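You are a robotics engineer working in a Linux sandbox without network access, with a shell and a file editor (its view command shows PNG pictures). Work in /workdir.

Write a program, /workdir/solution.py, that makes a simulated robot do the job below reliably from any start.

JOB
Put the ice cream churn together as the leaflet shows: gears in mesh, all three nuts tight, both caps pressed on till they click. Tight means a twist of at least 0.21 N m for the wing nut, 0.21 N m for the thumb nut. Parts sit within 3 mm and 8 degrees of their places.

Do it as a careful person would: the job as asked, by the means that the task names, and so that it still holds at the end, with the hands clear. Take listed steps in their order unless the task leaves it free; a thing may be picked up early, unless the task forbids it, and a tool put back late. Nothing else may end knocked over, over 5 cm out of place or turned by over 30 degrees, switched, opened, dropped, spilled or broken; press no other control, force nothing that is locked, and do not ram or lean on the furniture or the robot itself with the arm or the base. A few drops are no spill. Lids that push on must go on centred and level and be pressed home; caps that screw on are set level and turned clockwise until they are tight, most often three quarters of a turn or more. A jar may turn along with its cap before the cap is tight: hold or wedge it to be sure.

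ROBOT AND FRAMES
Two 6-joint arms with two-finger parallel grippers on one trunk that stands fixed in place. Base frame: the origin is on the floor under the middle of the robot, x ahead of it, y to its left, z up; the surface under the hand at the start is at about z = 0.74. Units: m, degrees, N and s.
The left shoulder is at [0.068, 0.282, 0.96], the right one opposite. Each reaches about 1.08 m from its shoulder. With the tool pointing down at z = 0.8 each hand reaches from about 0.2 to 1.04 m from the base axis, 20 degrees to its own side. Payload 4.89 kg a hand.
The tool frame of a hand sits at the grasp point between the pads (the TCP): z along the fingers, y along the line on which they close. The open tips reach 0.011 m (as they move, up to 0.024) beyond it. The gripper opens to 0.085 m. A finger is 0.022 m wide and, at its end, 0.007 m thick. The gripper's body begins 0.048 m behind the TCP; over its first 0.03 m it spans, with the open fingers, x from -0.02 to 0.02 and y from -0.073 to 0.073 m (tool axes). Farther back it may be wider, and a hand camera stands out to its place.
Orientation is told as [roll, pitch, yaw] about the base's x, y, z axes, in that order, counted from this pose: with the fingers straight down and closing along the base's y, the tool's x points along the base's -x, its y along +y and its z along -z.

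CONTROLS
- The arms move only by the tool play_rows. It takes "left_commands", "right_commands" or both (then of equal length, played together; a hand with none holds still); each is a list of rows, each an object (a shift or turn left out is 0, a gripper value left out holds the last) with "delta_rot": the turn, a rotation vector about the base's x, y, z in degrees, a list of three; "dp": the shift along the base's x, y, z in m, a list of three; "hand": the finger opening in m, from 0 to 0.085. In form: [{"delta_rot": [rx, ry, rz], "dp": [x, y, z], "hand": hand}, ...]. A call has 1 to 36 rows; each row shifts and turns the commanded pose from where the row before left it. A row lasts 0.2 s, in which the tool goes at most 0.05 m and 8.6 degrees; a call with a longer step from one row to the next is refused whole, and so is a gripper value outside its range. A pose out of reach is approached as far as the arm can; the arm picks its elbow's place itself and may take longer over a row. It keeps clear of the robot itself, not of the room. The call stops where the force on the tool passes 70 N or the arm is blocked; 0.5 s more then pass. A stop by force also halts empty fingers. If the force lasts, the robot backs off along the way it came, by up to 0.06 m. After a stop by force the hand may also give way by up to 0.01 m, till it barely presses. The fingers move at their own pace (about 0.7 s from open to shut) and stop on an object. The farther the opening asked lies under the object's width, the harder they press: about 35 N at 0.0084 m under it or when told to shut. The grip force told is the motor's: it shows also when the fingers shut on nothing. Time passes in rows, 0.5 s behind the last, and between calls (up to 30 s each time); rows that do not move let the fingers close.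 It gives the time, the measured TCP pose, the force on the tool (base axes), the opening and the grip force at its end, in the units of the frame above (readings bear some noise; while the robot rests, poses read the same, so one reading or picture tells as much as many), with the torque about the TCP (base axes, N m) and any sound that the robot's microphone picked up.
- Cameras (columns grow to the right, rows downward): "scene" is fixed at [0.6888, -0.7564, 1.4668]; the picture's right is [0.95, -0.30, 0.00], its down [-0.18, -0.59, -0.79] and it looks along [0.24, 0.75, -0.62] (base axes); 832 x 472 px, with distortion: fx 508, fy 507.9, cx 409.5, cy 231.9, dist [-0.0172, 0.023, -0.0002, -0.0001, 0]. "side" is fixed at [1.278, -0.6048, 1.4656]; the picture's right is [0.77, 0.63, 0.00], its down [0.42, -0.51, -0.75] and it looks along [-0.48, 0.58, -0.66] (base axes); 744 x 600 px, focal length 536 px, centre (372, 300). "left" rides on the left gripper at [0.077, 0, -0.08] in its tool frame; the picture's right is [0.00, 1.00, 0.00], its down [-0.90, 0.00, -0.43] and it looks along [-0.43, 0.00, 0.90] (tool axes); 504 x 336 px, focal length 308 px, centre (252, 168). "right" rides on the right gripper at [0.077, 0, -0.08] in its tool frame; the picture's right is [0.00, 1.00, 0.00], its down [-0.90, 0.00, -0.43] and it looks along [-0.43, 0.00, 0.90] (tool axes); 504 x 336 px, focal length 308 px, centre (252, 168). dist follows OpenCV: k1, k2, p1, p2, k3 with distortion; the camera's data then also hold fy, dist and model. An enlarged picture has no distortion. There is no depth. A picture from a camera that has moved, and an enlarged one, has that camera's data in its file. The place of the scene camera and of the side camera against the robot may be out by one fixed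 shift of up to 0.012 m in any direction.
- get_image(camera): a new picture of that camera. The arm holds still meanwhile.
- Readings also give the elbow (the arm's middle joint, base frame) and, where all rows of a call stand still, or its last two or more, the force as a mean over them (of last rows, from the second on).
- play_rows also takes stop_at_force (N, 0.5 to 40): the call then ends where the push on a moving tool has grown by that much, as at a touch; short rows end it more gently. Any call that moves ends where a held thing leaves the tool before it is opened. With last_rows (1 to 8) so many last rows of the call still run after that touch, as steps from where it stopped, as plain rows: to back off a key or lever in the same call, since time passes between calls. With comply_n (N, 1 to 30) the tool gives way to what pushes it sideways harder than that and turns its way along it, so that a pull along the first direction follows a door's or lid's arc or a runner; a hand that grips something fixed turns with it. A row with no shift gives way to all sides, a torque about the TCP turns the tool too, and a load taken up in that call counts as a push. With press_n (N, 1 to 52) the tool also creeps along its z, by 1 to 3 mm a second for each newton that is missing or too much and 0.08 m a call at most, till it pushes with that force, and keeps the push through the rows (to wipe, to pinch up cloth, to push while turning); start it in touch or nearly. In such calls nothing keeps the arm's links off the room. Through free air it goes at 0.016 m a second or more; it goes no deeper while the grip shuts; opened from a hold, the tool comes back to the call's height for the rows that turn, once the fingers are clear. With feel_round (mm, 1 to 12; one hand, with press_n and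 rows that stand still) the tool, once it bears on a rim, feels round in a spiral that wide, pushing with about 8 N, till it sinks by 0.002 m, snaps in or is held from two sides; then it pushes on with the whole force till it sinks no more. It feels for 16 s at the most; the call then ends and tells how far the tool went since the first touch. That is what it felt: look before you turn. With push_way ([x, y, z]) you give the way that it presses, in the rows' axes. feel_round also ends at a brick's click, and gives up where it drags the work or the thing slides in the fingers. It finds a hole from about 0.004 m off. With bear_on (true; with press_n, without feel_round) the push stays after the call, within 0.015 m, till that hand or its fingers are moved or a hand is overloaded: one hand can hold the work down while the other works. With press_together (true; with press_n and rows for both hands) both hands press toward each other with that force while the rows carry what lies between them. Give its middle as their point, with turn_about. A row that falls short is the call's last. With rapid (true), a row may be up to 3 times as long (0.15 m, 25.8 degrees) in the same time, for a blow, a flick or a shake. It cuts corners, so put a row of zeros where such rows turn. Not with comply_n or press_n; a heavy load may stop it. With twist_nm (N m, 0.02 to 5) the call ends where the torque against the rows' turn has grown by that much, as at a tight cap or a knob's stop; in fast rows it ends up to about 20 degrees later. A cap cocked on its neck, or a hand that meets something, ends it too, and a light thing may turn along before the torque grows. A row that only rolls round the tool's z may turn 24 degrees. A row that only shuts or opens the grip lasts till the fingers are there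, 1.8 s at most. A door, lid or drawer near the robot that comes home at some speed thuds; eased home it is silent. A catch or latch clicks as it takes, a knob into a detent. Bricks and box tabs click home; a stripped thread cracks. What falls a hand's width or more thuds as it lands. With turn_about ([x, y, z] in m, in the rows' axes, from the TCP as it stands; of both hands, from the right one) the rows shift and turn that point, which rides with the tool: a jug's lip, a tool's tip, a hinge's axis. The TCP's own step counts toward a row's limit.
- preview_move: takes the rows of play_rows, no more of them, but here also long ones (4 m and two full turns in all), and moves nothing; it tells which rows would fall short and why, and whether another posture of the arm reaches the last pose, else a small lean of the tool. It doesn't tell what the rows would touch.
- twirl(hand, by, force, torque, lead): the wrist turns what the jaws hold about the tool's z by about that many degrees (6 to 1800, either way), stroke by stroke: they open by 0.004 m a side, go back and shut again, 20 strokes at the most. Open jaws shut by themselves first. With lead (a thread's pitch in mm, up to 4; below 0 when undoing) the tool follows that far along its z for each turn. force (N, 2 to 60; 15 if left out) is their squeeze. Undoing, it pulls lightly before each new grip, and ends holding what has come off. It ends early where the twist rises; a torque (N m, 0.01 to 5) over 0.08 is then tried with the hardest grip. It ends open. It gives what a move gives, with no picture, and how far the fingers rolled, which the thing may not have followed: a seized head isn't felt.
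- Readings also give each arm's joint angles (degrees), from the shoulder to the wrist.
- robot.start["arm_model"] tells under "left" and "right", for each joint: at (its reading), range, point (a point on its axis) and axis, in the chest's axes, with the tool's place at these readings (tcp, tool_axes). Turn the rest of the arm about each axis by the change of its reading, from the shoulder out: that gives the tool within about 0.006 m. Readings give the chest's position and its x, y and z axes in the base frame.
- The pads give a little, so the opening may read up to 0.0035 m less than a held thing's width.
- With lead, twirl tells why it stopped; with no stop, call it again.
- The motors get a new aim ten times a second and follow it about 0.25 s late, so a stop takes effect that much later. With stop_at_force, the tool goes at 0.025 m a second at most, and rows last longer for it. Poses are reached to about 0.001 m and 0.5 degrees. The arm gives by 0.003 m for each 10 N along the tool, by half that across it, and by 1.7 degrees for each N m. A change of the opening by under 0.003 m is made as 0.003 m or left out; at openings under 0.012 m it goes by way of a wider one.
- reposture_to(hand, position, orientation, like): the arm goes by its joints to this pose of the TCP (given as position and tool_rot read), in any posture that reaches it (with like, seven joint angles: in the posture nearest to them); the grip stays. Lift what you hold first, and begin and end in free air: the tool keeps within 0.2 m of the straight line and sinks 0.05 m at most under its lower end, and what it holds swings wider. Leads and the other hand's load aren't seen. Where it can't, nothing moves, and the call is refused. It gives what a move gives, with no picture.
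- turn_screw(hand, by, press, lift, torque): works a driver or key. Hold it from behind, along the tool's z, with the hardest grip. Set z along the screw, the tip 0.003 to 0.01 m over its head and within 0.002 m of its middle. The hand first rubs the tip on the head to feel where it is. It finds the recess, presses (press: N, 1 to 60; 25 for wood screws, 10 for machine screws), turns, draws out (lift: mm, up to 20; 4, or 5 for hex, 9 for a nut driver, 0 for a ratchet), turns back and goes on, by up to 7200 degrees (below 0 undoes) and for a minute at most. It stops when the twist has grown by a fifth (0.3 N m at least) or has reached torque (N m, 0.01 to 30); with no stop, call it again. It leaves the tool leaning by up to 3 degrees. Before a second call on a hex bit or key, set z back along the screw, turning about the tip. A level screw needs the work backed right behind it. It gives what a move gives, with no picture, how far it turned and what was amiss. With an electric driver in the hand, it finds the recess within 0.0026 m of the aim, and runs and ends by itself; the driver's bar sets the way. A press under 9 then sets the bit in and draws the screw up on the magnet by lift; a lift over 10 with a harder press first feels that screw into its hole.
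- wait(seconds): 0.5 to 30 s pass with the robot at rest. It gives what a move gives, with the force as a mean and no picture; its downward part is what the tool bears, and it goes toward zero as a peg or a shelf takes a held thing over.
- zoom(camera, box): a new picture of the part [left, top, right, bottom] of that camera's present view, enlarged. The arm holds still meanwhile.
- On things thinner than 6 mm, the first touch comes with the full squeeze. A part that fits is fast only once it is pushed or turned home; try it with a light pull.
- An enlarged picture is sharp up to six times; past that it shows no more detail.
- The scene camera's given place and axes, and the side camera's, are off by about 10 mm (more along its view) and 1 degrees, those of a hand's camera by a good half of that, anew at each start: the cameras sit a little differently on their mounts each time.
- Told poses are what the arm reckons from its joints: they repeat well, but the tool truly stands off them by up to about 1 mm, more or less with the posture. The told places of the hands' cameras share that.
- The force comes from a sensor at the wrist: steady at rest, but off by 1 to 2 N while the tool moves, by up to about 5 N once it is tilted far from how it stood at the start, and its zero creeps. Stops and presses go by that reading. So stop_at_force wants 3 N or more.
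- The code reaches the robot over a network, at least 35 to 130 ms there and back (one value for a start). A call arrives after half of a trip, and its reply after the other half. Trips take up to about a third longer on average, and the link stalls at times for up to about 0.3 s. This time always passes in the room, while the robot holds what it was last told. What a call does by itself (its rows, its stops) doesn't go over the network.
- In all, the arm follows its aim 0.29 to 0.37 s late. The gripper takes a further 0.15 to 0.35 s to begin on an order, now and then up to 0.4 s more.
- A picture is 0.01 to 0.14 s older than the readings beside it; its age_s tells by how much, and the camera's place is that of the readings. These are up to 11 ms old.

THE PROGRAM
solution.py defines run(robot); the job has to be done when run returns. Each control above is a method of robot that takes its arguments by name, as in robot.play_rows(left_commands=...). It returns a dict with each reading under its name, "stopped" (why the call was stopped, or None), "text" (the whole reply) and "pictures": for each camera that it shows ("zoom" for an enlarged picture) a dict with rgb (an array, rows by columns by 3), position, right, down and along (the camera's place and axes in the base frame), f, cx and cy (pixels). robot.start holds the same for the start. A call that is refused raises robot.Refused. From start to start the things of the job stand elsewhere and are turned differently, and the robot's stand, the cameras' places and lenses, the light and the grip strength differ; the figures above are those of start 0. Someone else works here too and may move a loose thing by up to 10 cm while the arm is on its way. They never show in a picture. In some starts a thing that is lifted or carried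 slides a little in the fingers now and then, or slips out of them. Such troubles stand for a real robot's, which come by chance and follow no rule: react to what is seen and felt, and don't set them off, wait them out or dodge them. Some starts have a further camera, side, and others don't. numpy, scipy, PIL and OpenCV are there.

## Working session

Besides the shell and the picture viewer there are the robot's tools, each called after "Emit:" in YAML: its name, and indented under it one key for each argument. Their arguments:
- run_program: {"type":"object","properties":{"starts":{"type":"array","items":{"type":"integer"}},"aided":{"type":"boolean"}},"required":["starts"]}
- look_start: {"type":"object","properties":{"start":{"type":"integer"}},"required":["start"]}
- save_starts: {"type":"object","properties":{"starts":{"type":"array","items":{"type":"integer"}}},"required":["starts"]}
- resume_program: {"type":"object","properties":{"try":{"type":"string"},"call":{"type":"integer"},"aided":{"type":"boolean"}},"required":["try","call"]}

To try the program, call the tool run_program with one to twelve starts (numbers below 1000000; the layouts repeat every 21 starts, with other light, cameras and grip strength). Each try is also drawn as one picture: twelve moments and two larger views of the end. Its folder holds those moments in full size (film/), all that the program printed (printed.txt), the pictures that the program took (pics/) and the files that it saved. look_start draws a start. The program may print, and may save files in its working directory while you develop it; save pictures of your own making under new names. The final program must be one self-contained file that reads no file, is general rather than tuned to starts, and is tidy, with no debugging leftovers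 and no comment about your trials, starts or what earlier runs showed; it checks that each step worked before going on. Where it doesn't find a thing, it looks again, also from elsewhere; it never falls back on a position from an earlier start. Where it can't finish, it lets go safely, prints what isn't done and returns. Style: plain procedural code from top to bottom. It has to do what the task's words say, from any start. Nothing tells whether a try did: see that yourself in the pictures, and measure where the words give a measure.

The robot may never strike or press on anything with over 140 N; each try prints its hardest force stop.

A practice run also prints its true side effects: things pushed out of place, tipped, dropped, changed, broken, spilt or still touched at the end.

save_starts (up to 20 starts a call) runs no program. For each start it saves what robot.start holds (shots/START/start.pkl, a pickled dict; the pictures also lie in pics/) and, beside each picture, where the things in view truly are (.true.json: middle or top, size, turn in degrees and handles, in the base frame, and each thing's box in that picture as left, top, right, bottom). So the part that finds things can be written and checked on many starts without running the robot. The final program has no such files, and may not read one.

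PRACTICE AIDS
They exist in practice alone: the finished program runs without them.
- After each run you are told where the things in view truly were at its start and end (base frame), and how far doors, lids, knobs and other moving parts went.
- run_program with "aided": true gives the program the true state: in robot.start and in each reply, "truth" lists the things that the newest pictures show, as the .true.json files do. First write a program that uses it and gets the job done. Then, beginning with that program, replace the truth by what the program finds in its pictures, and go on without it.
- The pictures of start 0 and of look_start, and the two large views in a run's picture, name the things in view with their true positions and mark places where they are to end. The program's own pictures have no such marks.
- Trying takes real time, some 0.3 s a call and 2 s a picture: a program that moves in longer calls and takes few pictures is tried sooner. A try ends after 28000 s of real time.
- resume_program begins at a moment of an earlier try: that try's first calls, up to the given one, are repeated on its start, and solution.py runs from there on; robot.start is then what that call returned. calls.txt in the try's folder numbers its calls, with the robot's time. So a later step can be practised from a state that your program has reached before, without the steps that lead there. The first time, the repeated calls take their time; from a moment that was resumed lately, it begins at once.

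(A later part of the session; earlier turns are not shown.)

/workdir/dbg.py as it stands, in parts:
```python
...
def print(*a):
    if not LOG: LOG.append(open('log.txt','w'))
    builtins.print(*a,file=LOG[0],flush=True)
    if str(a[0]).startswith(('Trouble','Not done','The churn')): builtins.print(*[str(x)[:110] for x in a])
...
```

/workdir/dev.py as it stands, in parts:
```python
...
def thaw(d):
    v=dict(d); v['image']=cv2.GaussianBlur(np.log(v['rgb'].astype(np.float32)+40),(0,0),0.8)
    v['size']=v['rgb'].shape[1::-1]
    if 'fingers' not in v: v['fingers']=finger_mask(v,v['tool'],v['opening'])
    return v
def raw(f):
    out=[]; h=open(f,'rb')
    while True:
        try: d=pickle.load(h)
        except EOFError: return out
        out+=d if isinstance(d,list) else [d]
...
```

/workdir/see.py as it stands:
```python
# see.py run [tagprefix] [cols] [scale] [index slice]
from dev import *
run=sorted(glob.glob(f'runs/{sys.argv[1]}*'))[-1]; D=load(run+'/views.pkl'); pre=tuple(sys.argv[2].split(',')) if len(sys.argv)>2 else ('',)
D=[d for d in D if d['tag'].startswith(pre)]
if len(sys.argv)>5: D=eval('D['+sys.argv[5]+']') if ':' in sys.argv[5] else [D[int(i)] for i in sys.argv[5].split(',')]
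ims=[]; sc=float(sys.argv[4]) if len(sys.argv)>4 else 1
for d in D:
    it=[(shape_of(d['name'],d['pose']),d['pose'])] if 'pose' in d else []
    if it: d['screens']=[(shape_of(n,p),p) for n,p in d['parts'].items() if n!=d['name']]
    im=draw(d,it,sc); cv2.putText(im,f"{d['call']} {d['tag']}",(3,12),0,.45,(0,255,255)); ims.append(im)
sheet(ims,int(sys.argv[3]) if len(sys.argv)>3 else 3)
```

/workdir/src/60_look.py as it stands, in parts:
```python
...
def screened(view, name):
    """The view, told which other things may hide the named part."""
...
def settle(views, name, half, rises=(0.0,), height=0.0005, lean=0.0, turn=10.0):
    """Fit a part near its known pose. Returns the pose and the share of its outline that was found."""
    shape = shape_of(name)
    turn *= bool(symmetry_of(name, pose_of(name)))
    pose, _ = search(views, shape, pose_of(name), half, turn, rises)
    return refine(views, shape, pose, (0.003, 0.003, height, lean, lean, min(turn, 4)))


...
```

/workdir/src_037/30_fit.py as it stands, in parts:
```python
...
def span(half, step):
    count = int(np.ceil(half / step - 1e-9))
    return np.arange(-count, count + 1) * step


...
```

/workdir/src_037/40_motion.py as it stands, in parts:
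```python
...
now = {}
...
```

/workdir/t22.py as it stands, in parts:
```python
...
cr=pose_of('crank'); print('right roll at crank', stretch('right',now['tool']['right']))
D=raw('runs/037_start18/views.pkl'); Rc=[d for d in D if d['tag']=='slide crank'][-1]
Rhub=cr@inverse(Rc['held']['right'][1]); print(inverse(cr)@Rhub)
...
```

```bash
cd /workdir; grep -v "truth\|TRUTH" runs/037_start14/log.txt | sed -n 1,125p | cut -c1-200
```

```text
  spot tub 0 0.37 [876, 27, 94]
  spot frame 0 0.49 [721, -67, -89]
  #48 play_ {'stop_at_force': 4} l 72.3 [0.7214, 0.0181, 0.7735] [0.4, -0.1, 44.9] F [-0.2, -0.2, 0.6] T [0.04, -0.04, 0.01] op 0.0 26.5 the force
  calib left [-3.8 -1.5 -4.9] yaw 0.3 lean [-0.3 -0.2] table 739.85 seen 741.04
  #70 play_ {'stop_at_force': 4} r 112.4 [0.7237, -0.152, 0.7741] [-0.1, -0.3, 0.3] F [0.3, -0.4, 0.1] T [0.07, -0.03, 0.01] op 0.0 22.7 the force
  calib right [-3.1  3.2 -3.7] yaw 0.5 lean [0.2 0.3] table 740.45 seen 739.67
  spot tub 2 0.71 [878, 24, 95]
  spot frame 2 0.75 [722, -67, -89]
  spot stand 0 0.83 [925, 414, -77]
  spot lid 0 0.85 [725, 237, 0]
  spot can 0 0.7 [919, 226, 0]
  spot crank 0 0.77 [844, -206, -79]
  spot small gear 0 0.73 [933, -262, 26]
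  spot large gear 0 0.33 [1119, -527, 59]
  spot shaft cap 0 0.76 [749, -238, 0]
  spot grip cap 0 0.67 [828, -330, 0]
  spot grip 0 0.61 [942, -335, 0]
  spot thumb nut 0 0.68 [805, -145, 0]
  spot wing nut 1 0 0.8 [821, 427, 89]
  spot wing nut 2 0 0.79 [816, 320, 95]
  guesses large gear [(1118, -527, 749, 0), (853, 429, 749, 0), (1047, -207, 749, 180), (907, -253, 749, 0), (1143, 556, 749, 180)] 43s
  #76 lie large gear 0.20 [1114. -506.  760.] lean 35 from [1118. -527.  749.] 0 2s
  #82 lie large gear 0.11 [853. 438. 749.] lean 180 from [853. 429. 749.] 0 2s
  #88 lie large gear 0.14 [1067. -226.  750.] lean 0 from [1047. -207.  749.] 180 2s
  #94 lie large gear 0.10 [ 929. -275.  749.] lean 0 from [ 907. -253.  749.] 0 2s
CHECK found call 94 t 193.9 real 528
  #98 settle2 frame 0.81 [722.4 -66.7 740.6] yaw -89.1 lean [0. 0.] moved [ 0.4 -0.   0.4] -0.0
  #100 settle1 frame 0.68 [722.3 -66.7 740.6] yaw -89.1 lean [0. 0.] moved [-0.1 -0.   0. ] 0.0
  #106 slide frame 0.87 [-0.63 -0.08 -0.45] [ 0.04 -1.02  0.06] op 0.04
  #107 took frame right tilt 0 roll -73 op 0.04 N 32.7
  #109 play_ {'stop_at_force': 4} r 224.4 [0.6593, -0.3256, 0.7644] [-0.5, -0.4, -89.5] F [-0.4, -1.0, -2.1] T [0.14, -0.04, 0.0] op 0.04 32.3 the force
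  #116 settle2 tub 0.84 [877.7  23.9 739.4] yaw -86.0 lean [0. 0.] moved [-0.1  0.1 -0.8] -0.5
  #119 settle1 tub 0.78 [878.9  23.7 739.4] yaw -86.0 lean [0. 0.] moved [ 1.2 -0.3  0. ] 0.0
  #130 settle2 tub 0.80 [721.3   9.1 738.8] yaw -90.7 lean [0. 0.] moved [ 0.5 -0.9  0.9] -0.4
  #136 settle3 tub 0.81 [721.3   9.4 739.2] yaw -90.7 lean [0. 0.] moved [-0.   0.3  0.4] 0.1
  #140 settle2 can 0.87 [918.6 226.7 739.5] yaw 0.0 lean [0. 0.] moved [-0.4  0.3 -0.6] 0.0
  #142 settle1 can 0.84 [918.9 227.3 739.5] yaw 0.0 lean [0. 0.] moved [0.3 0.6 0. ] 0.0
  #149 slide can 0.79 [-0.08  0.02  0.01] [ 0.04 -0.27  0.  ] op 0.0048
  #150 took can left tilt 0 roll -7 op 0.0048 N 30.7
  #152 slide can 0.85 [-0.03 -0.06  0.13] [ 0.11 -0.19  0.  ] op 0.0048
  #155 play_ {'stop_at_force': 4} l 310.6 [0.6972, -0.0303, 0.8741] [0.2, -0.2, -30.8] F [-0.3, 0.7, -1.7] T [-0.16, -0.03, 0.04] op 0.0048 31.0 the force
  pecked can [-0.5 -0.  -0.1] yaw -0.2 lean [0.  0.2] calls 3
  #163 settle3 can 0.88 [721.1   8.2 751.6] yaw -30.9 lean [0. 0.] moved [-0.2 -1.2 -0.1] 0.0
  fitted can [ 1.2 -0.1 12.4] yaw 59.8 lean [0. 0.]
CHECK can call 163 t 323.8 real 646
  #169 settle3 can 0.85 [721.1   8.1 751.6] yaw -30.9 lean [0. 0.] moved [ 0.  -0.1  0. ] 0.0
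  #173 settle2 dasher 0.85 [953.5 420.9 754.7] yaw -77.5 lean [0. 0.] moved [ 0.5  0.9 -0.4] -0.0
  #175 settle1 dasher 0.89 [953.2 420.8 754.7] yaw -77.5 lean [0. 0.] moved [-0.3 -0.1  0. ] 0.0
  #180 slide dasher 0.90 [0.06 0.03 0.22] [-0.06 -0.11 -0.01] op 0.0099
  #181 took dasher left tilt 0 roll 11 op 0.0099 N 32.8
  #183 slide dasher 0.91 [ 0.26 -0.02 -0.11] [-0.13 -0.26  0.04] op 0.0099
  #185 play_ {'stop_at_force': 4} l 362.7 [0.7213, 0.0076, 0.8921] [0.2, -0.1, -15.7] F [-0.4, 0.0, 0.0] T [0.01, -0.1, 0.02] op 0.0099 32.9 the force
  pecked dasher [-0.3  0.4  1. ] yaw 0.1 lean [0.  0.1] calls 2
  #193 settle3 dasher 0.79 [721.5   7.8 756.2] yaw -90.8 lean [-0.1 -0. ] moved [ 0.4 -0.3  0.5] -0.3
  fitted dasher [ 1.5  0.2 16.9] yaw -0.1 lean [0. 0.]
CHECK dasher call 193 t 375.4 real 693
  #199 settle3 dasher 0.79 [721.7   8.  756. ] yaw -90.8 lean [0. 0.] moved [ 0.2  0.2 -0.2] 0.0
  #203 settle2 slat 1 0.48 [900.3 384.4 748.3] yaw -77.1 lean [0. 0.] moved [-1.5  1.4  0.1] 0.4
  #205 settle1 slat 1 0.71 [901.4 384.4 748.3] yaw -77.1 lean [0. 0.] moved [ 1.1 -0.1  0. ] 0.0
  #212 slide slat 1 0.77 [0.1  0.04 0.04] [-0.02 -0.2  -0.01] op 0.006
  #213 took slat 1 left tilt 0 roll 84 op 0.006 N 31.8
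  #218 play_ {'stop_at_force': 4} l 415.1 [0.721, -0.0183, 0.8738] [-0.2, -0.3, -91.0] F [0.1, 0.0, 0.3] T [0.01, -0.04, 0.03] op 0.006 31.7 the force
  #222 play_ {'stop_at_force': 4} l 419.5 [0.7215, -0.0189, 0.8702] [-0.3, 0.4, -91.0] F [-0.2, 0.6, 0.6] T [-0.14, -0.1, 0.04] op 0.006 31.5 the force
  #225 play_ {'stop_at_force': 4} l 422.8 [0.7214, -0.0199, 0.8702] [0.1, 0.2, -91.5] F [-0.3, 0.4, 0.1] T [-0.03, -0.09, 0.02] op 0.006 31.7 the force
  #229 play_ {'stop_at_force': 4} l 427.0 [0.7224, -0.0186, 0.8702] [-0.4, 0.3, -91.0] F [0.0, -0.2, 0.5] T [-0.13, -0.07, 0.03] op 0.006 31.5 the force
  #233 play_ {'stop_at_force': 4} l 431.3 [0.7195, -0.0197, 0.8701] [-0.1, -0.2, -91.5] F [0.5, 1.3, 0.7] T [-0.08, 0.0, 0.03] op 0.006 31.2 the force
  #237 play_ {'stop_at_force': 4} l 435.5 [0.7228, -0.0197, 0.8699] [0.1, 0.3, -91.0] F [0.4, -0.3, 1.2] T [-0.02, -0.01, 0.03] op 0.006 31.3 the force
  #240 play_ {'stop_at_force': 4} l 438.9 [0.721, -0.0181, 0.8698] [-0.4, 0.3, -91.5] F [-0.1, -0.7, 0.4] T [-0.05, -0.1, 0.03] op 0.006 31.7 the force
  #244 play_ {'stop_at_force': 4} l 443.1 [0.72, -0.0203, 0.8698] [-0.1, -0.1, -91.1] F [0.0, 2.0, 0.5] T [-0.04, -0.08, 0.04] op 0.006 32.0 the force
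  #248 play_ {'stop_at_force': 4} l 447.4 [0.7224, -0.0188, 0.8695] [-0.3, 0.3, -91.6] F [-0.1, -0.2, 0.4] T [-0.12, -0.08, 0.02] op 0.006 31.8 the force
  #252 play_ {'stop_at_force': 4} l 451.6 [0.7203, -0.0186, 0.8697] [0.1, 0.0, -91.1] F [0.4, 0.1, 1.2] T [-0.05, 0.0, 0.03] op 0.006 31.9 the force
  #254 play_ {'stop_at_force': 4} l 454.0 [0.7212, -0.0203, 0.8698] [0.1, 0.1, -91.1] F [0.1, 0.7, 0.6] T [-0.06, -0.02, 0.04] op 0.006 31.4 the force
  #258 play_ {'stop_at_force': 4} l 458.2 [0.721, -0.0187, 0.8695] [-0.3, 0.1, -91.6] F [0.4, 0.4, 1.1] T [-0.11, -0.02, 0.03] op 0.006 31.2 the force
  #262 play_ {'stop_at_force': 4} l 462.5 [0.7193, -0.02, 0.8698] [-0.3, 0.2, -91.1] F [0.2, 0.4, 1.2] T [-0.08, -0.05, 0.03] op 0.006 31.4 the force
  #266 play_ {'stop_at_force': 4} l 466.8 [0.7227, -0.02, 0.8695] [-0.1, 0.6, -91.6] F [0.0, -0.1, 0.6] T [-0.01, -0.02, 0.02] op 0.006 31.3 the force
  #269 play_ {'stop_at_force': 4} l 470.1 [0.7204, -0.0175, 0.8694] [-0.1, 0.3, -91.1] F [0.0, 0.0, 0.6] T [-0.03, -0.04, 0.03] op 0.006 31.5 the force
  #272 play_ {'stop_at_force': 4} l 473.4 [0.7204, -0.0206, 0.8696] [-0.2, 0.0, -91.1] F [0.4, 1.7, -0.2] T [-0.02, -0.05, 0.02] op 0.006 31.2 the force
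  #275 play_ {'stop_at_force': 4} l 476.7 [0.7218, -0.0185, 0.8692] [0.0, 0.1, -91.1] F [-0.1, -0.4, 0.7] T [-0.18, -0.08, 0.03] op 0.006 31.7 the force
  #278 play_ {'stop_at_force': 4} l 480.0 [0.7192, -0.0193, 0.8695] [0.0, 0.3, -91.1] F [0.1, 0.3, 0.3] T [-0.04, -0.04, 0.02] op 0.006 31.6 the force
  #280 play_ {'stop_at_force': 4} l 482.3 [0.7223, -0.0205, 0.8694] [0.0, 0.3, -91.1] F [0.0, 0.7, 1.4] T [-0.04, -0.04, 0.03] op 0.006 31.7 the force
  #282 play_ {'stop_at_force': 4} l 484.7 [0.7212, -0.0176, 0.8691] [0.0, 0.2, -91.1] F [0.0, -0.4, 0.5] T [-0.06, -0.07, 0.03] op 0.006 31.4 the force
  pecked slat 1 [-1.6  0.7  2.4] yaw 0.1 lean [ 0.2 -0. ] calls 68
  #290 settle3 slat 1 0.65 [721.6 -21.9 768.4] yaw -90.9 lean [0.2 0.1] moved [ 0.4  2.1 -0. ] -0.2
  fitted slat 1 [31.4  0.5 29.2] yaw -0.2 lean [0. 0.]
CHECK slat 1 call 290 t 497.3 real 849
  #296 settle3 dasher 0.74 [721.3   9.6 756. ] yaw -90.8 lean [0. 0.] moved [-0.4  1.6  0. ] -0.0
  #300 settle2 slat 2 0.43 [889.2 432.1 747.6] yaw -79.5 lean [0. 0.] moved [-1.8  0.2 -0.5] -2.0
  #302 settle1 slat 2 0.68 [890.6 431.4 747.6] yaw -79.5 lean [0. 0.] moved [ 1.5 -0.7  0. ] 0.0
  #309 slide slat 2 0.66 [0.01 0.05 0.06] [-0.01 -0.04 -0.01] op 0.006
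  #310 took slat 2 left tilt 0 roll 89 op 0.006 N 31.9
  #315 play_ {'stop_at_force': 4} l 538.9 [0.7208, 0.0362, 0.8668] [0.0, -0.2, -91.6] F [0.0, 0.0, 0.8] T [-0.02, -0.06, 0.02] op 0.006 31.3 the force
  pecked slat 2 [0.7 0.2 1. ] yaw 0.0 lean [ 0.1 -0.2] calls 4
  #323 settle3 slat 2 0.65 [720.4  41.4 767.5] yaw -91.8 lean [-0.3  0.2] moved [-1.3 -0.2 -1. ] -1.0
  fitted slat 2 [-30.4  -1.   28.2] yaw -1.1 lean [0. 0.]
CHECK slat 2 call 323 t 550.1 real 893
  #329 settle3 dasher 0.57 [721.7   9.8 756. ] yaw -90.8 lean [0. 0.] moved [ 0.4  0.2 -0. ] 0.0
  #333 settle2 lid 0.88 [724.5 238.  739.6] yaw 0.0 lean [0. 0.] moved [-0.2  0.7 -0.5] 0.0
  #335 settle1 lid 0.89 [724.1 238.4 739.6] yaw 0.0 lean [0. 0.] moved [-0.4  0.4  0. ] 0.0
  #342 slide lid 0.92 [-0.36  0.07  0.46] [ 0.01 -0.1  -0.  ] op 0.028
  #343 took lid left tilt 0 roll -4 op 0.028 N 33.2
  #345 slide lid 0.85 [ 0.55  0.   -0.26] [ 0.04  0.15 -0.  ] op 0.028
  #348 play_ {'stop_at_force': 4} l 586.8 [0.7205, 0.0089, 0.899] [0.0, 0.0, -15.7] F [0.0, -0.4, -3.8] T [0.06, 0.01, 0.04] op 0.028 33.2 the force
  pecked lid [-0.3 -0.3  0.4] yaw 0.0 lean [ 0.1 -0.1] calls 3
  #356 settle3 lid 0.78 [721.1   8.9 864.3] yaw -15.8 lean [0. 0.] moved [-0.5 -0.9  0.4] 0.0
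  fitted lid [  2.4  -0.3 125.1] yaw 74.9 lean [0. 0.]
CHECK lid call 356 t 599.4 real 939
  #369 settle6 tub 0.62 [721.4   9.5 740.3] yaw -90.6 lean [0. 0.] moved [-0.1 -1.8  1.1] 0.1
  #373 settle2 frame 0.82 [ 658.8 -324.5  740.6] yaw 90.5 lean [0. 0.] moved [-0.7  0.4  0. ] 0.1
  #375 settle1 frame 0.80 [ 659.1 -325.   740.6] yaw 90.5 lean [0. 0.] moved [ 0.2 -0.5  0. ] 0.0
  #382 slide frame 0.95 [-0.52 -0.01 -0.66] [ 0.02 -0.96  0.03] op 0.04
  #383 took frame right tilt 0 roll 86 op 0.04 N 32.1
  #385 slide frame 0.94 [-0.53  0.07 -0.45] [ 0.03 -0.87  0.1 ] op 0.04
  #389 play_ {'stop_at_force': 4} r 657.7 [0.7215, 0.0092, 0.9143] [0.5, -0.1, 89.7] F [0.2, -1.0, -2.2] T [0.14, 0.05, 0.02] op 0.04 32.3 the force
  pecked frame [ 0.7 -0.3 -0. ] yaw 0.3 lean [-0.4 -0. ] calls 4
  #397 settle3 frame 0.75 [721.3   8.9 890.8] yaw -90.6 lean [0.3 0.2] moved [-0.1 -0.6  0.4] -0.3
  fitted frame [  0.6  -0.1 150.4] yaw -0.1 lean [0. 0.]
CHECK frame call 397 t 670.6 real 1005
  #404 settle3 tub 0.38 [720.5  10.  740.2] yaw -90.6 lean [0. 0.] moved [-0.8  0.5 -0.2] 0.0
  #408 settle2 wing nut 1 0.66 [820.6 427.5 739.6] yaw 88.5 lean [0. 0.] moved [-0.6  0.7 -0.6] -0.2
  #410 settle1 wing nut 1 0.72 [820.2 426.8 739.6] yaw 88.5 lean [0. 0.] moved [-0.5 -0.7  0. ] 0.0
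  #417 slide wing nut 1 0.73 [ 0.39  0.16 -0.64] [0.02 0.59 0.08] op 0.016
  #418 took wing nut 1 left tilt 0 roll -78 op 0.016 N 32.7
  #420 slide wing nut 1 0.52 [ 0.15  0.19 -0.74] [0.02 0.91 0.04] op 0.016
  #420 slide wing nut 1 0.30 [0.28 0.53 1.65] [ 0.03  0.3  -0.02] op 0.016
  #420 slide wing nut 1 0.39 [0.87 0.55 5.5 ] [ 0.04  1.12 -0.03] op 0.016
```

```bash
cd /workdir; grep -v "truth\|TRUTH" runs/037_start14/log.txt | sed -n 126,330p | grep -v "play_ {'stop_at\|slide " | cut -c1-170 | head -130
```

```text
  pecked wing nut 1 [-0.4  0.2 -1.7] yaw -0.4 lean [-0.1  0.2] calls 8
  #487 play_ {'twist_nm': 0.16} l 857.3 [0.7208, 0.1187, 0.9273] [-0.6, 0.1, -29.2] F [-0.4, -0.2, 0.0] T [-0.01, 0.01, -0.13] op 0.016 32.7 the torque grew by the amount
  twists [0.08 0.16 0.18 0.16 0.21 0.24 0.22 0.23 0.24 0.28 0.3  0.33 0.32 0.35 0.33] idle 0.012
  #510 settle3 wing nut 1 0.65 [719.9 119.6 899.3] yaw -23.6 lean [-0.1  0.1] moved [-1.7 -0.4 -0.9] 26.8
  fitted wing nut 1 [-109.6   -1.7  159.1] yaw 67.0 lean [0. 0.]
CHECK wing nut 1 call 510 t 886.5 real 1317
  #516 settle3 tub 0.33 [720.2  10.5 739.9] yaw -90.6 lean [0. 0.] moved [-0.3  0.6 -0.3] 0.0
Trouble: the tub is not where it was
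  spot tub 2 0.52 [720, 10, 90]
  spot stand 2 0.87 [925, 414, -78]
  spot crank 2 0.24 [862, -207, 109]
  spot small gear 2 0.66 [930, -262, 16]
  spot shaft cap 2 0.77 [749, -238, 0]
  spot grip cap 2 0.77 [827, -329, 0]
  spot grip 2 0.56 [942, -335, 0]
  spot thumb nut 2 0.82 [805, -146, 0]
  spot wing nut 2 2 0.73 [816, 321, 92]
  guesses crank [(860, -175, 768, 0), (832, -172, 755, 96), (880, -177, 755, 96), (719, -25, 902, 0), (856, -206, 755, 96)] 68s
  #548 lie crank 0.85 [ 859. -175.  769.] lean 0 from [ 860. -175.  768.] 0 12s
  guesses large gear [(1063, -88, 749, 0), (1044, -63, 749, 180), (1022, -80, 749, 180), (1066, -507, 749, 0), (1108, -546, 749, 0)] 55s
  #554 lie large gear 0.81 [1062.  -88.  750.] lean 0 from [1063.  -88.  749.] 0 3s
  #561 settle3 tub 0.33 [720.9   9.8 740.3] yaw -90.0 lean [0. 0.] moved [ 1.3 -0.1  0.1] 0.0
Trouble: the tub is not where it was
  spot tub 2 0.57 [720, 10, 90]
  spot stand 2 0.85 [925, 414, -77]
  spot crank 2 0.79 [854, -147, -74]
  spot small gear 2 0.68 [932, -262, 12]
  spot large gear 2 0.69 [1063, -88, 21]
  spot shaft cap 2 0.8 [749, -237, 0]
  spot grip cap 2 0.79 [827, -330, 0]
  spot grip 2 0.58 [942, -335, 0]
  spot thumb nut 2 0.82 [806, -146, 0]
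  spot wing nut 2 2 0.81 [816, 320, 94]
  #593 settle3 tub 0.35 [718.6  10.5 740.2] yaw -89.8 lean [0. 0.] moved [-1.1  0.4  0. ] 0.0
Trouble: the tub is not where it was
  spot tub 2 0.54 [720, 10, 90]
  spot stand 2 0.84 [925, 414, -78]
  spot crank 2 0.82 [854, -147, -74]
  spot small gear 2 0.68 [934, -261, 29]
  spot large gear 2 0.45 [1062, -88, 21]
  spot shaft cap 2 0.79 [749, -238, 0]
  spot grip cap 2 0.77 [827, -329, 0]
  spot grip 2 0.64 [942, -335, 0]
  spot thumb nut 2 0.76 [806, -146, 0]
  spot wing nut 2 2 0.77 [816, 320, 93]
  guesses large gear [(1050, -87, 749, 180), (1025, -72, 749, 180), (1019, -94, 749, 180), (1043, -112, 749, 180), (1065, -337, 749, 0)] 61s
  #624 lie large gear 0.81 [1063.  -87.  750.] lean 0 from [1050.  -87.  749.] 180 2s
  #631 settle3 tub 0.34 [721.1   9.9 740.2] yaw -90.3 lean [0. 0.] moved [ 1.4 -0.   0. ] 0.0
Trouble: the tub is not where it was
  spot tub 2 0.52 [720, 10, 90]
  spot stand 2 0.81 [925, 414, -78]
  spot crank 2 0.77 [854, -147, -75]
  spot small gear 2 0.64 [931, -262, 16]
  spot large gear 2 0.67 [1063, -88, 6]
  spot shaft cap 2 0.75 [748, -237, 0]
  spot grip cap 2 0.79 [827, -330, 0]
  spot grip 2 0.59 [942, -336, 0]
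  spot thumb nut 2 0.76 [806, -146, 0]
  spot wing nut 2 2 0.78 [816, 320, 94]
  #663 settle3 tub 0.38 [721.1   9.9 740.2] yaw -90.3 lean [0. 0.] moved [ 1.3 -0.1  0. ] 0.0
  #667 settle2 wing nut 2 0.75 [815.2 321.  739.7] yaw 93.4 lean [0. 0.] moved [-0.6  0.7 -0.4] -0.4
  #669 settle1 wing nut 2 0.75 [816.2 321.1 739.7] yaw 93.4 lean [0. 0.] moved [1.1 0.1 0. ] 0.0
  #677 took wing nut 2 left tilt 0 roll 89 op 0.016 N 32.6
  pecked wing nut 2 [ 0.2  0.2 -1.5] yaw 0.1 lean [-0.2  0. ] calls 5
  #751 play_ {'twist_nm': 0.16} l 1385.2 [0.72, -0.1001, 0.9267] [-0.3, 0.0, -60.0] F [-1.0, 0.0, -0.9] T [-0.05, -0.02, -0.12] op 0.016 32.5 the torque grew by the amoun
  twists [0.09 0.16 0.21 0.24 0.26 0.28 0.25 0.27 0.33 0.31 0.28 0.3  0.25 0.38 0.4 ] idle 0.007
  #774 settle3 wing nut 2 0.60 [ 719.6 -100.2  899.1] yaw 125.9 lean [-0.7 -0.4] moved [-0.9 -0.1 -1.1] 27.0
  fitted wing nut 2 [110.1  -0.9 158.9] yaw -143.8 lean [0. 0.]
CHECK wing nut 2 call 774 t 1414.4 real 2052
  #781 settle3 dasher 0.62 [718.5  11.  756.7] yaw -90.6 lean [0. 0.] moved [-2.8  2.6  0.7] 0.0
  #785 settle2 large gear 0.77 [1063.2  -87.4  740.2] yaw 6.1 lean [0. 0.] moved [-0.2  0.6  0. ] -0.1
Trouble: there is no room to take the large gear
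  spot tub 2 0.53 [720, 10, 91]
  spot stand 2 0.81 [925, 414, -78]
  spot crank 2 0.76 [854, -147, -74]
  spot small gear 2 0.63 [933, -262, 25]
  spot large gear 2 0.53 [1062, -89, 20]
  spot shaft cap 2 0.77 [748, -238, 0]
  spot grip cap 2 0.75 [827, -330, 0]
  spot grip 2 0.64 [942, -335, 0]
  spot thumb nut 2 0.82 [806, -146, 0]
  #817 settle3 dasher 0.76 [718.8  10.5 757.8] yaw -89.5 lean [0. 0.] moved [-1.4  1.9  1.2] 0.0
  #821 settle2 large gear 0.91 [1062.7  -87.4  740.6] yaw 21.1 lean [0. 0.] moved [0.4 1.2 0.5] 1.4
  #823 settle1 large gear 0.84 [1061.4  -88.2  740.6] yaw 21.1 lean [0. 0.] moved [-1.3 -0.8  0. ] 0.0
  #829 took large gear right tilt 40 roll -9 op 0.022 N 33.0
  pecked large gear [-0.2 -0.1 -0.4] yaw 0.3 lean [-0.2 -0. ] calls 8
  #847 settle3 large gear 0.89 [719.5  10.6 901.1] yaw 0.6 lean [ 0.1 -0.1] moved [ 0.7  0.1 -0.2] -0.2
  fitted large gear [  1.4   0.9 161. ] yaw 89.9 lean [0. 0.]
CHECK large gear call 847 t 1537.4 real 2157
  #853 settle3 frame 0.82 [719.1   9.7 890.8] yaw -90.1 lean [0. 0.] moved [ 0.7 -1.7  0.1] -0.8
  #857 settle2 small gear 0.83 [ 932.5 -262.1  740.5] yaw 17.0 lean [0. 0.] moved [-0.3  0.   0.4] -7.5
  #859 settle1 small gear 0.78 [ 932.5 -261.9  740.5] yaw 17.0 lean [0. 0.] moved [0.  0.1 0. ] 0.0
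  #867 took small gear right tilt 0 roll 15 op 0.028 N 32.9
  pecked small gear [ 0.3  0.2 -0.4] yaw 0.0 lean [ 0.  -0.1] calls 4
  #881 settle3 small gear 0.80 [719.1 -40.4 901.3] yaw 101.7 lean [0. 0.] moved [ 0.1 -0.1  0.5] -0.5
  fitted small gear [ 50.7  -0.8 161.2] yaw -169.1 lean [0. 0.]
CHECK small gear call 881 t 1592.3 real 2208
  #887 settle3 dasher 0.86 [719.5  10.5 757.8] yaw -89.5 lean [0. 0.] moved [0.  1.7 0. ] 0.0
  #891 settle2 shaft cap 0.83 [ 748.1 -237.6  741.2] yaw 0.0 lean [0. 0.] moved [-0.4  0.6  1.1] 0.0
  #893 settle1 shaft cap 0.85 [ 748.2 -237.6  741.2] yaw 0.0 lean [0. 0.] moved [0.1 0.1 0. ] 0.0
  #901 took shaft cap right tilt 0 roll 4 op 0.0176 N 32.1
  pecked shaft cap [-0.   0.6 -0.5] yaw 0.1 lean [-0.2 -0.1] calls 4
  #915 NEWS play_rows ['heard: snap']
  #915 play_ {'press_n': 50} r 1644.4 [0.7208, 0.0101, 0.9558] [0.1, -0.6, -0.1] F [-5.5, -3.2, 50.9] T [-0.05, 0.28, 0.03] op 0.0 23.4 
  #922 settle3 shaft cap 0.88 [719.   10.7 919.9] yaw 0.6 lean [0.1 0.1] moved [-0.4  0.2  0.2] 0.0
  fitted shaft cap [  1.3  -0.2 179.7] yaw 89.9 lean [0. 0.]
CHECK shaft cap call 922 t 1656.7 real 2291
  #928 settle3 small gear 0.77 [718.8 -40.6 901.1] yaw 101.6 lean [0. 0.] moved [-0.3 -1.8 -0.2] -0.1
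  #932 settle2 crank 0.88 [ 854.2 -147.1  740.8] yaw -73.7 lean [0. 0.] moved [-0.1 -0.2  0.6] 0.2
  #934 settle1 crank 0.90 [ 854.2 -147.3  740.8] yaw -73.7 lean [0. 0.] moved [-0.  -0.2  0. ] 0.0
  #940 took crank right tilt 8 roll -99 op 0.03 N 32.9
  pecked crank [-0.4 -0.  -0.6] yaw -0.0 lean [0.3 0.3] calls 4
  #958 settle3 crank 0.88 [719.4 -41.  937.1] yaw -167.3 lean [-0.3 -0.5] moved [ 0.6 -0.4 -0.3] -0.1
  fitted crank [ 51.2  -0.2 196.9] yaw -78.0 lean [0. 0.]
CHECK crank call 958 t 1715.4 real 2478
  #964 settle3 small gear 0.78 [719.  -40.5 901.2] yaw 102.9 lean [0. 0.] moved [0.2 0.1 0.1] 1.3
  #968 settle2 thumb nut 0.59 [ 805.3 -146.3  740.8] yaw 0.0 lean [0. 0.] moved [-0.7 -0.6  0.6] 0.0
  #970 settle1 thumb nut 0.67 [ 805.7 -145.9  740.8] yaw 0.0 lean [0. 0.] moved [0.5 0.4 0. ] 0.0
  #976 took thumb nut right tilt 0 roll -5 op 0.0267 N 32.1
  SLID thumb nut [ 1.1  0.5 -1.3] yaw -0.0 lean [ 0.2 -0.9]
  pecked thumb nut [0.5 0.5 1.8] yaw -0.2 lean [ 0.1 -0. ] calls 2
  #1019 play_ {'twist_nm': 0.16} r 1852.9 [0.7184, -0.0393, 0.9758] [-0.3, 0.3, 84.4] F [-0.1, 1.7, -0.2] T [0.03, -0.03, -0.17] op 0.0267 32.9 the torque grew by the amo
  twists [0.04 0.08 0.16 0.12 0.21 0.21 0.25 0.28 0.27 0.28 0.26 0.32 0.28 0.36 0.36] idle 0.016
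  #1042 settle3 thumb nut 0.67 [718.8 -40.7 947.5] yaw -161.8 lean [-1.4 -0.7] moved [-0.2 -0.2 -0.1] 0.0
  fitted thumb nut [ 50.9  -1.  207.3] yaw -72.5 lean [0. 0.]
CHECK thumb nut call 1045 t 1888.8 real 3423
  #1051 settle3 crank 0.87 [719.1 -40.6 937. ] yaw -167.1 lean [0. 0.] moved [-0.5  0.4 -0.1] 0.2
  #1055 settle2 grip 0.74 [ 942.1 -335.1  740.7] yaw 0.0 lean [0. 0.] moved [-0.1 -0.1  0.6] 0.0
  #1057 settle1 grip 0.73 [ 942.2 -335.3  740.7] yaw 0.0 lean [0. 0.] moved [ 0.1 -0.2  0. ] 0.0
  #1063 took grip right tilt 0 roll -3 op 0.0237 N 32.9
```

```bash
cd /workdir; python3 see.py 037_start14 "settle tub" 3 1 "17:23"; grep -v "truth\|TRUTH" runs/037_start1/log.txt | sed -n '/fitted slat 1/,$p' | cut -c1-200 | grep -v "^  spot" | head -90
```

```text
  fitted slat 1 [35.8 -0.7 29.1] yaw -179.7 lean [0. 0.]
CHECK slat 1 call 204 t 378.1 real 643
  #210 settle3 dasher 0.66 [722.    4.7 755.8] yaw -91.1 lean [0. 0.] moved [ 0.2 -0.6 -0.1] -0.2
  #214 settle2 slat 2 0.30 [891.8 427.  747.8] yaw -96.5 lean [0. 0.] moved [-1.   0.4 -0.3] -8.5
Trouble: the slat 2 is not where it was
  guesses slat 2 [(891, 427, 793, 0), (908, 455, 747, 90), (902, 414, 747, 90), (954, 415, 743, 90), (555, 171, 743, 90)] 73s
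  #252 lie slat 2 0.50 [897. 427. 755.] lean 91 from [891. 427. 793.] 0 1s
  #258 lie slat 2 0.56 [934. 452. 743.] lean 89 from [908. 455. 747.] 90 1s
  #264 lie slat 2 0.45 [883. 416. 750.] lean 92 from [902. 414. 747.] 90 1s
  #270 lie slat 2 0.28 [943. 420. 743.] lean 90 from [954. 415. 743.] 90 1s
  #276 settle3 stand 0.21 [924.9 410.1 740. ] yaw -83.8 lean [0. 0.] moved [ 2.7  7.7 -0.1] 4.4
Trouble: the stand is not where it was
  guesses stand [(975, 415, 752, 0), (948, 412, 752, 0), (1034, 421, 752, 0), (1008, 418, 752, 0), (969, 464, 752, 0)] 23s
  #315 lie stand 0.51 [970. 412. 752.] lean 0 from [975. 415. 752.] 0 2s
  #321 lie stand 0.64 [968. 411. 752.] lean 0 from [948. 412. 752.] 0 2s
  #328 settle3 dasher 0.69 [721.6   4.9 756. ] yaw -91.1 lean [0. 0.] moved [ 0.1  0.  -0.6] -0.6
  #332 settle2 slat 2 0.25 [1005.6  385.5  747.5] yaw 84.2 lean [0. 0.] moved [ 8.8 -0.1 -0. ] -5.5
Trouble: the slat 2 is not where it was
  guesses slat 2 [(1005, 385, 793, 0), (944, 384, 743, 90), (929, 425, 743, 90), (966, 390, 747, 90), (977, 463, 747, 90)] 66s
  #370 lie slat 2 0.42 [1001.  387.  792.] lean 7 from [1005.  385.  793.] 0 1s
  #376 lie slat 2 0.33 [931. 388. 747.] lean 82 from [944. 384. 743.] 90 1s
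  #382 lie slat 2 0.30 [933. 430. 743.] lean 89 from [929. 425. 743.] 90 1s
  #388 lie slat 2 0.12 [951. 429. 768.] lean 56 from [966. 390. 747.] 90 1s
Trouble: the slat 2 can't be found
  guesses stand [(924, 489, 752, 0), (968, 530, 752, 0), (909, 505, 752, 0), (949, 512, 752, 0), (912, 473, 752, 0)] 15s
  #427 lie stand 0.52 [924. 489. 751.] lean 0 from [924. 489. 752.] 0 2s
  #433 lie stand 0.24 [968. 530. 752.] lean 0 from [968. 530. 752.] 0 1s
  #439 lie stand 0.43 [926. 485. 752.] lean 0 from [909. 505. 752.] 0 1s
  #445 lie stand 0.63 [926. 484. 752.] lean 0 from [949. 512. 752.] 0 1s
  guesses slat 2 [(969, 497, 793, 0), (881, 514, 743, 90), (905, 455, 743, 90), (962, 487, 743, 90), (993, 520, 766, 90)] 51s
  #451 lie slat 2 0.75 [963. 464. 755.] lean 83 from [969. 497. 793.] 0 1s
  #457 settle3 stand 0.55 [925.5 484.4 739.4] yaw 128.0 lean [0. 0.] moved [-0.4  0.  -0.2] 0.0
Trouble: there is no room to take the slat 2
  guesses stand [(898, 454, 752, 0), (957, 465, 752, 0), (865, 447, 752, 0), (934, 460, 752, 0), (890, 503, 752, 0)] 23s
  #496 lie stand 0.52 [898. 454. 751.] lean 0 from [898. 454. 752.] 0 3s
  #502 lie stand 0.26 [958. 465. 752.] lean 0 from [957. 465. 752.] 0 2s
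  #508 lie stand 0.54 [899. 454. 751.] lean 0 from [865. 447. 752.] 0 3s
  #514 lie stand 0.57 [949. 456. 752.] lean 0 from [934. 460. 752.] 0 2s
  guesses slat 2 [(845, 435, 747, 90), (883, 510, 747, 90), (553, 225, 747, 90), (596, 315, 747, 90), (906, 504, 766, 90)] 74s
  #520 lie slat 2 0.04 [861. 410. 747.] lean 90 from [845. 435. 747.] 90 2s
  #526 lie slat 2 0.16 [886. 515. 747.] lean 90 from [883. 510. 747.] 90 2s
  #532 lie slat 2 0.23 [572. 229. 745.] lean 91 from [553. 225. 747.] 90 3s
  #538 lie slat 2 0.26 [574. 343. 746.] lean 90 from [596. 315. 747.] 90 2s
Trouble: the slat 2 can't be found
  guesses slat 2 [(994, 446, 793, 0), (979, 427, 743, 90), (553, 293, 743, 90), (553, 319, 743, 90), (934, 475, 743, 90)] 65s
  #577 lie slat 2 0.74 [972. 444. 754.] lean 94 from [994. 446. 793.] 0 1s
  #583 settle3 stand 0.50 [950.6 456.9 740. ] yaw 109.8 lean [0. 0.] moved [ 0.4  0.8 -0. ] -0.1
Trouble: there is no room to take the slat 2
  guesses slat 2 [(1002, 464, 793, 0), (952, 513, 747, 90), (936, 455, 743, 90), (595, 502, 747, 90), (938, 434, 743, 90)] 63s
  #622 lie slat 2 0.43 [1001.  458.  792.] lean 9 from [1002.  464.  793.] 0 1s
  #628 lie slat 2 0.79 [956. 498. 743.] lean 90 from [952. 513. 747.] 90 1s
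  #634 settle3 stand 0.51 [961.2 458.9 739.4] yaw 120.2 lean [0. 0.] moved [-0.2  0.1 -0.7] -0.2
Trouble: there is no room to take the slat 2
Not done: slat 2, lid, frame, wing nut 1, wing nut 2, large gear, small gear, shaft cap, crank, thumb nut, grip, grip cap
peak MB 380 cpu s 727
```

View /workdir/v/a.png

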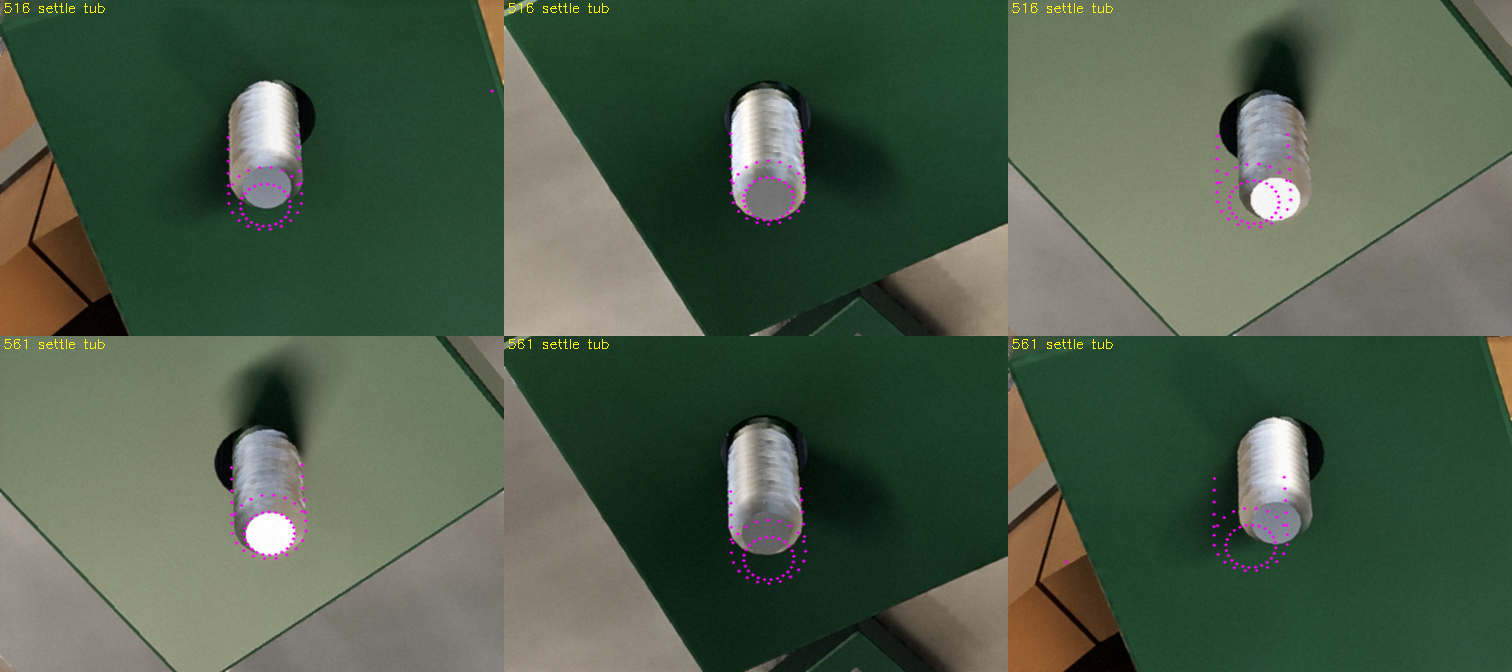

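```bash
cd /workdir; cat > t23.py <<'E'
from dev import *
import itertools
for run in sorted(glob.glob('runs/037_*'))+sorted(glob.glob('runs/030_*'))[:3]:
    R=[d for d in raw(run+'/views.pkl') if d['tag'].startswith('settle')]
    for (call,name),G in itertools.groupby(R,key=lambda d:(d['call'],d['name'])):
        G=list(G)
        if name not in sys.argv[1].split(',') or len(G)<3 or (name=='tub' and G[0]['parts'].get('lid',np.eye(4))[2,3]<.8): continue
        V=[thaw(d) for d in G]; now['parts']=dict(V[0]['parts']); now['held']={}
        V=[screened(v,name) for v in V]
        a,sa=settle(V,name,0.004,height=.001,turn=10.*(len(V)>3)); b,sb=settle(V,name,0.004,span(.003,.001),height=.001,turn=10.*(len(V)>3))
        print(run[5:],call,name,V[0]['hand'][0],len(V),f'{sa:.2f} {sb:.2f}',(a[:3,3]*1e3).round(1),((b-a)[:3,3]*1e3).round(1),flush=True)
E
python3 t23.py tub
```

```text
037_start12 295 tub r 6 0.51 0.56 [720.8   9.9 738.6] [ 0.3  0.1 -0.3]
037_start12 328 tub l 3 0.46 0.70 [721.6   9.6 739.1] [-0.6 -0.2  1.3]
037_start12 443 tub l 3 0.53 0.67 [719.8   9.9 739.7] [-0.3  0.1  0.5]
037_start14 369 tub r 6 0.62 0.73 [721.4   9.5 740.3] [ 0.  -0.2  0.3]
037_start14 404 tub l 3 0.38 0.38 [720.5  10.  740.2] [ 1.1 -0.1 -1.8]
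037_start14 516 tub l 3 0.33 0.35 [720.2  10.5 739.9] [ 0.8 -0.8 -1.8]
037_start14 561 tub l 3 0.33 0.37 [720.9   9.8 740.3] [-0.9  0.1 -3.1]
037_start14 593 tub l 3 0.35 0.36 [718.6  10.5 740.2] [ 0.9 -0.4 -2. ]
037_start14 631 tub l 3 0.34 0.38 [721.1   9.9 740.2] [-1.   0.4 -1.9]
037_start14 663 tub l 3 0.38 0.42 [721.1   9.9 740.2] [ 0.1 -0.  -3.2]
037_start17 286 tub r 6 0.74 0.74 [720.2   7.5 739.5] [0. 0. 0.]
037_start17 321 tub l 3 0.70 0.69 [719.9   8.4 739.2] [ 0.  -0.  -0.1]
037_start17 428 tub l 3 0.69 0.70 [720.    8.5 738.9] [-0.   0.  -0.1]
037_start18 292 tub r 6 0.67 0.54 [719.    9.3 739.4] [ 0.4  0.4 -0.6]
037_start18 342 tub l 3 0.39 0.42 [718.6   9.3 739.4] [ 2.2  0.5 -2.9]
037_start18 480 tub l 3 0.43 0.45 [720.   10.3 739.2] [-0.9  0.6 -1.7]
037_start19 349 tub r 6 0.63 0.66 [720.5   8.9 738.8] [ 0.3  0.1 -0.1]
037_start19 407 tub l 3 0.67 0.70 [721.2   8.  739.6] [-0.   0.1  0.3]
037_start19 525 tub l 3 0.68 0.68 [721.1   8.  739.8] [0. 0. 0.]
037_start3 283 tub r 6 0.72 0.73 [724.6  18.  740.4] [-0. -0.  0.]
037_start3 323 tub l 3 0.48 0.67 [723.1  18.8 739.3] [ 0.4 -0.  -0.3]
037_start3 433 tub l 3 0.67 0.65 [723.6  19.1 739. ] [ 0.  -0.  -0.1]
030_start10 331 tub r 6 0.74 0.73 [718.9  10.4 739.5] [ 0.  0. -0.]
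030_start10 392 tub l 3 0.66 0.66 [719.5  11.3 739.5] [0. 0. 0.]
030_start10 501 tub l 3 0.67 0.67 [717.7  11.2 739.3] [0. 0. 0.]
030_start11 282 tub r 6 0.54 0.75 [720.9   9.3 739.6] [-0.3 -0.4  0.8]
030_start11 330 tub l 3 0.71 0.71 [720.    9.1 738.8] [ 0.  -0.  -0.1]
030_start11 440 tub l 3 0.70 0.69 [719.3   9.3 738.6] [ 0.1  0.1 -0.2]
030_start4 337 tub r 6 0.57 0.73 [720.2   9.5 739.4] [-0.2  0.2 -0.7]
030_start4 376 tub l 3 0.75 0.75 [719.6   9.8 739.3] [0. 0. 0.]
030_start4 487 tub l 3 0.70 0.70 [720.5  10.1 739.5] [0. 0. 0.]
```

```bash
cd /workdir; python3 see.py 037_start1/ "settle slat 2,lie slat 2,settle stand" 4 0.75 "0:20" 2>&1 | tail -3; sed -i "s#glob.glob(f'runs/{sys.argv\[1\]}\*')#glob.glob(f'runs/{sys.argv[1]}') or glob.glob(f'runs/{sys.argv[1]}*')#" see.py; python3 see.py 037_start1 "settle slat 2,lie slat 2,settle stand" 4 0.75 "0:17"
```

```text
    out=[]; h=open(f,'rb')
              ~~~~^^^^^^^^
NotADirectoryError: [Errno 20] Not a directory: 'runs/037_start1/views.pkl/views.pkl'
```

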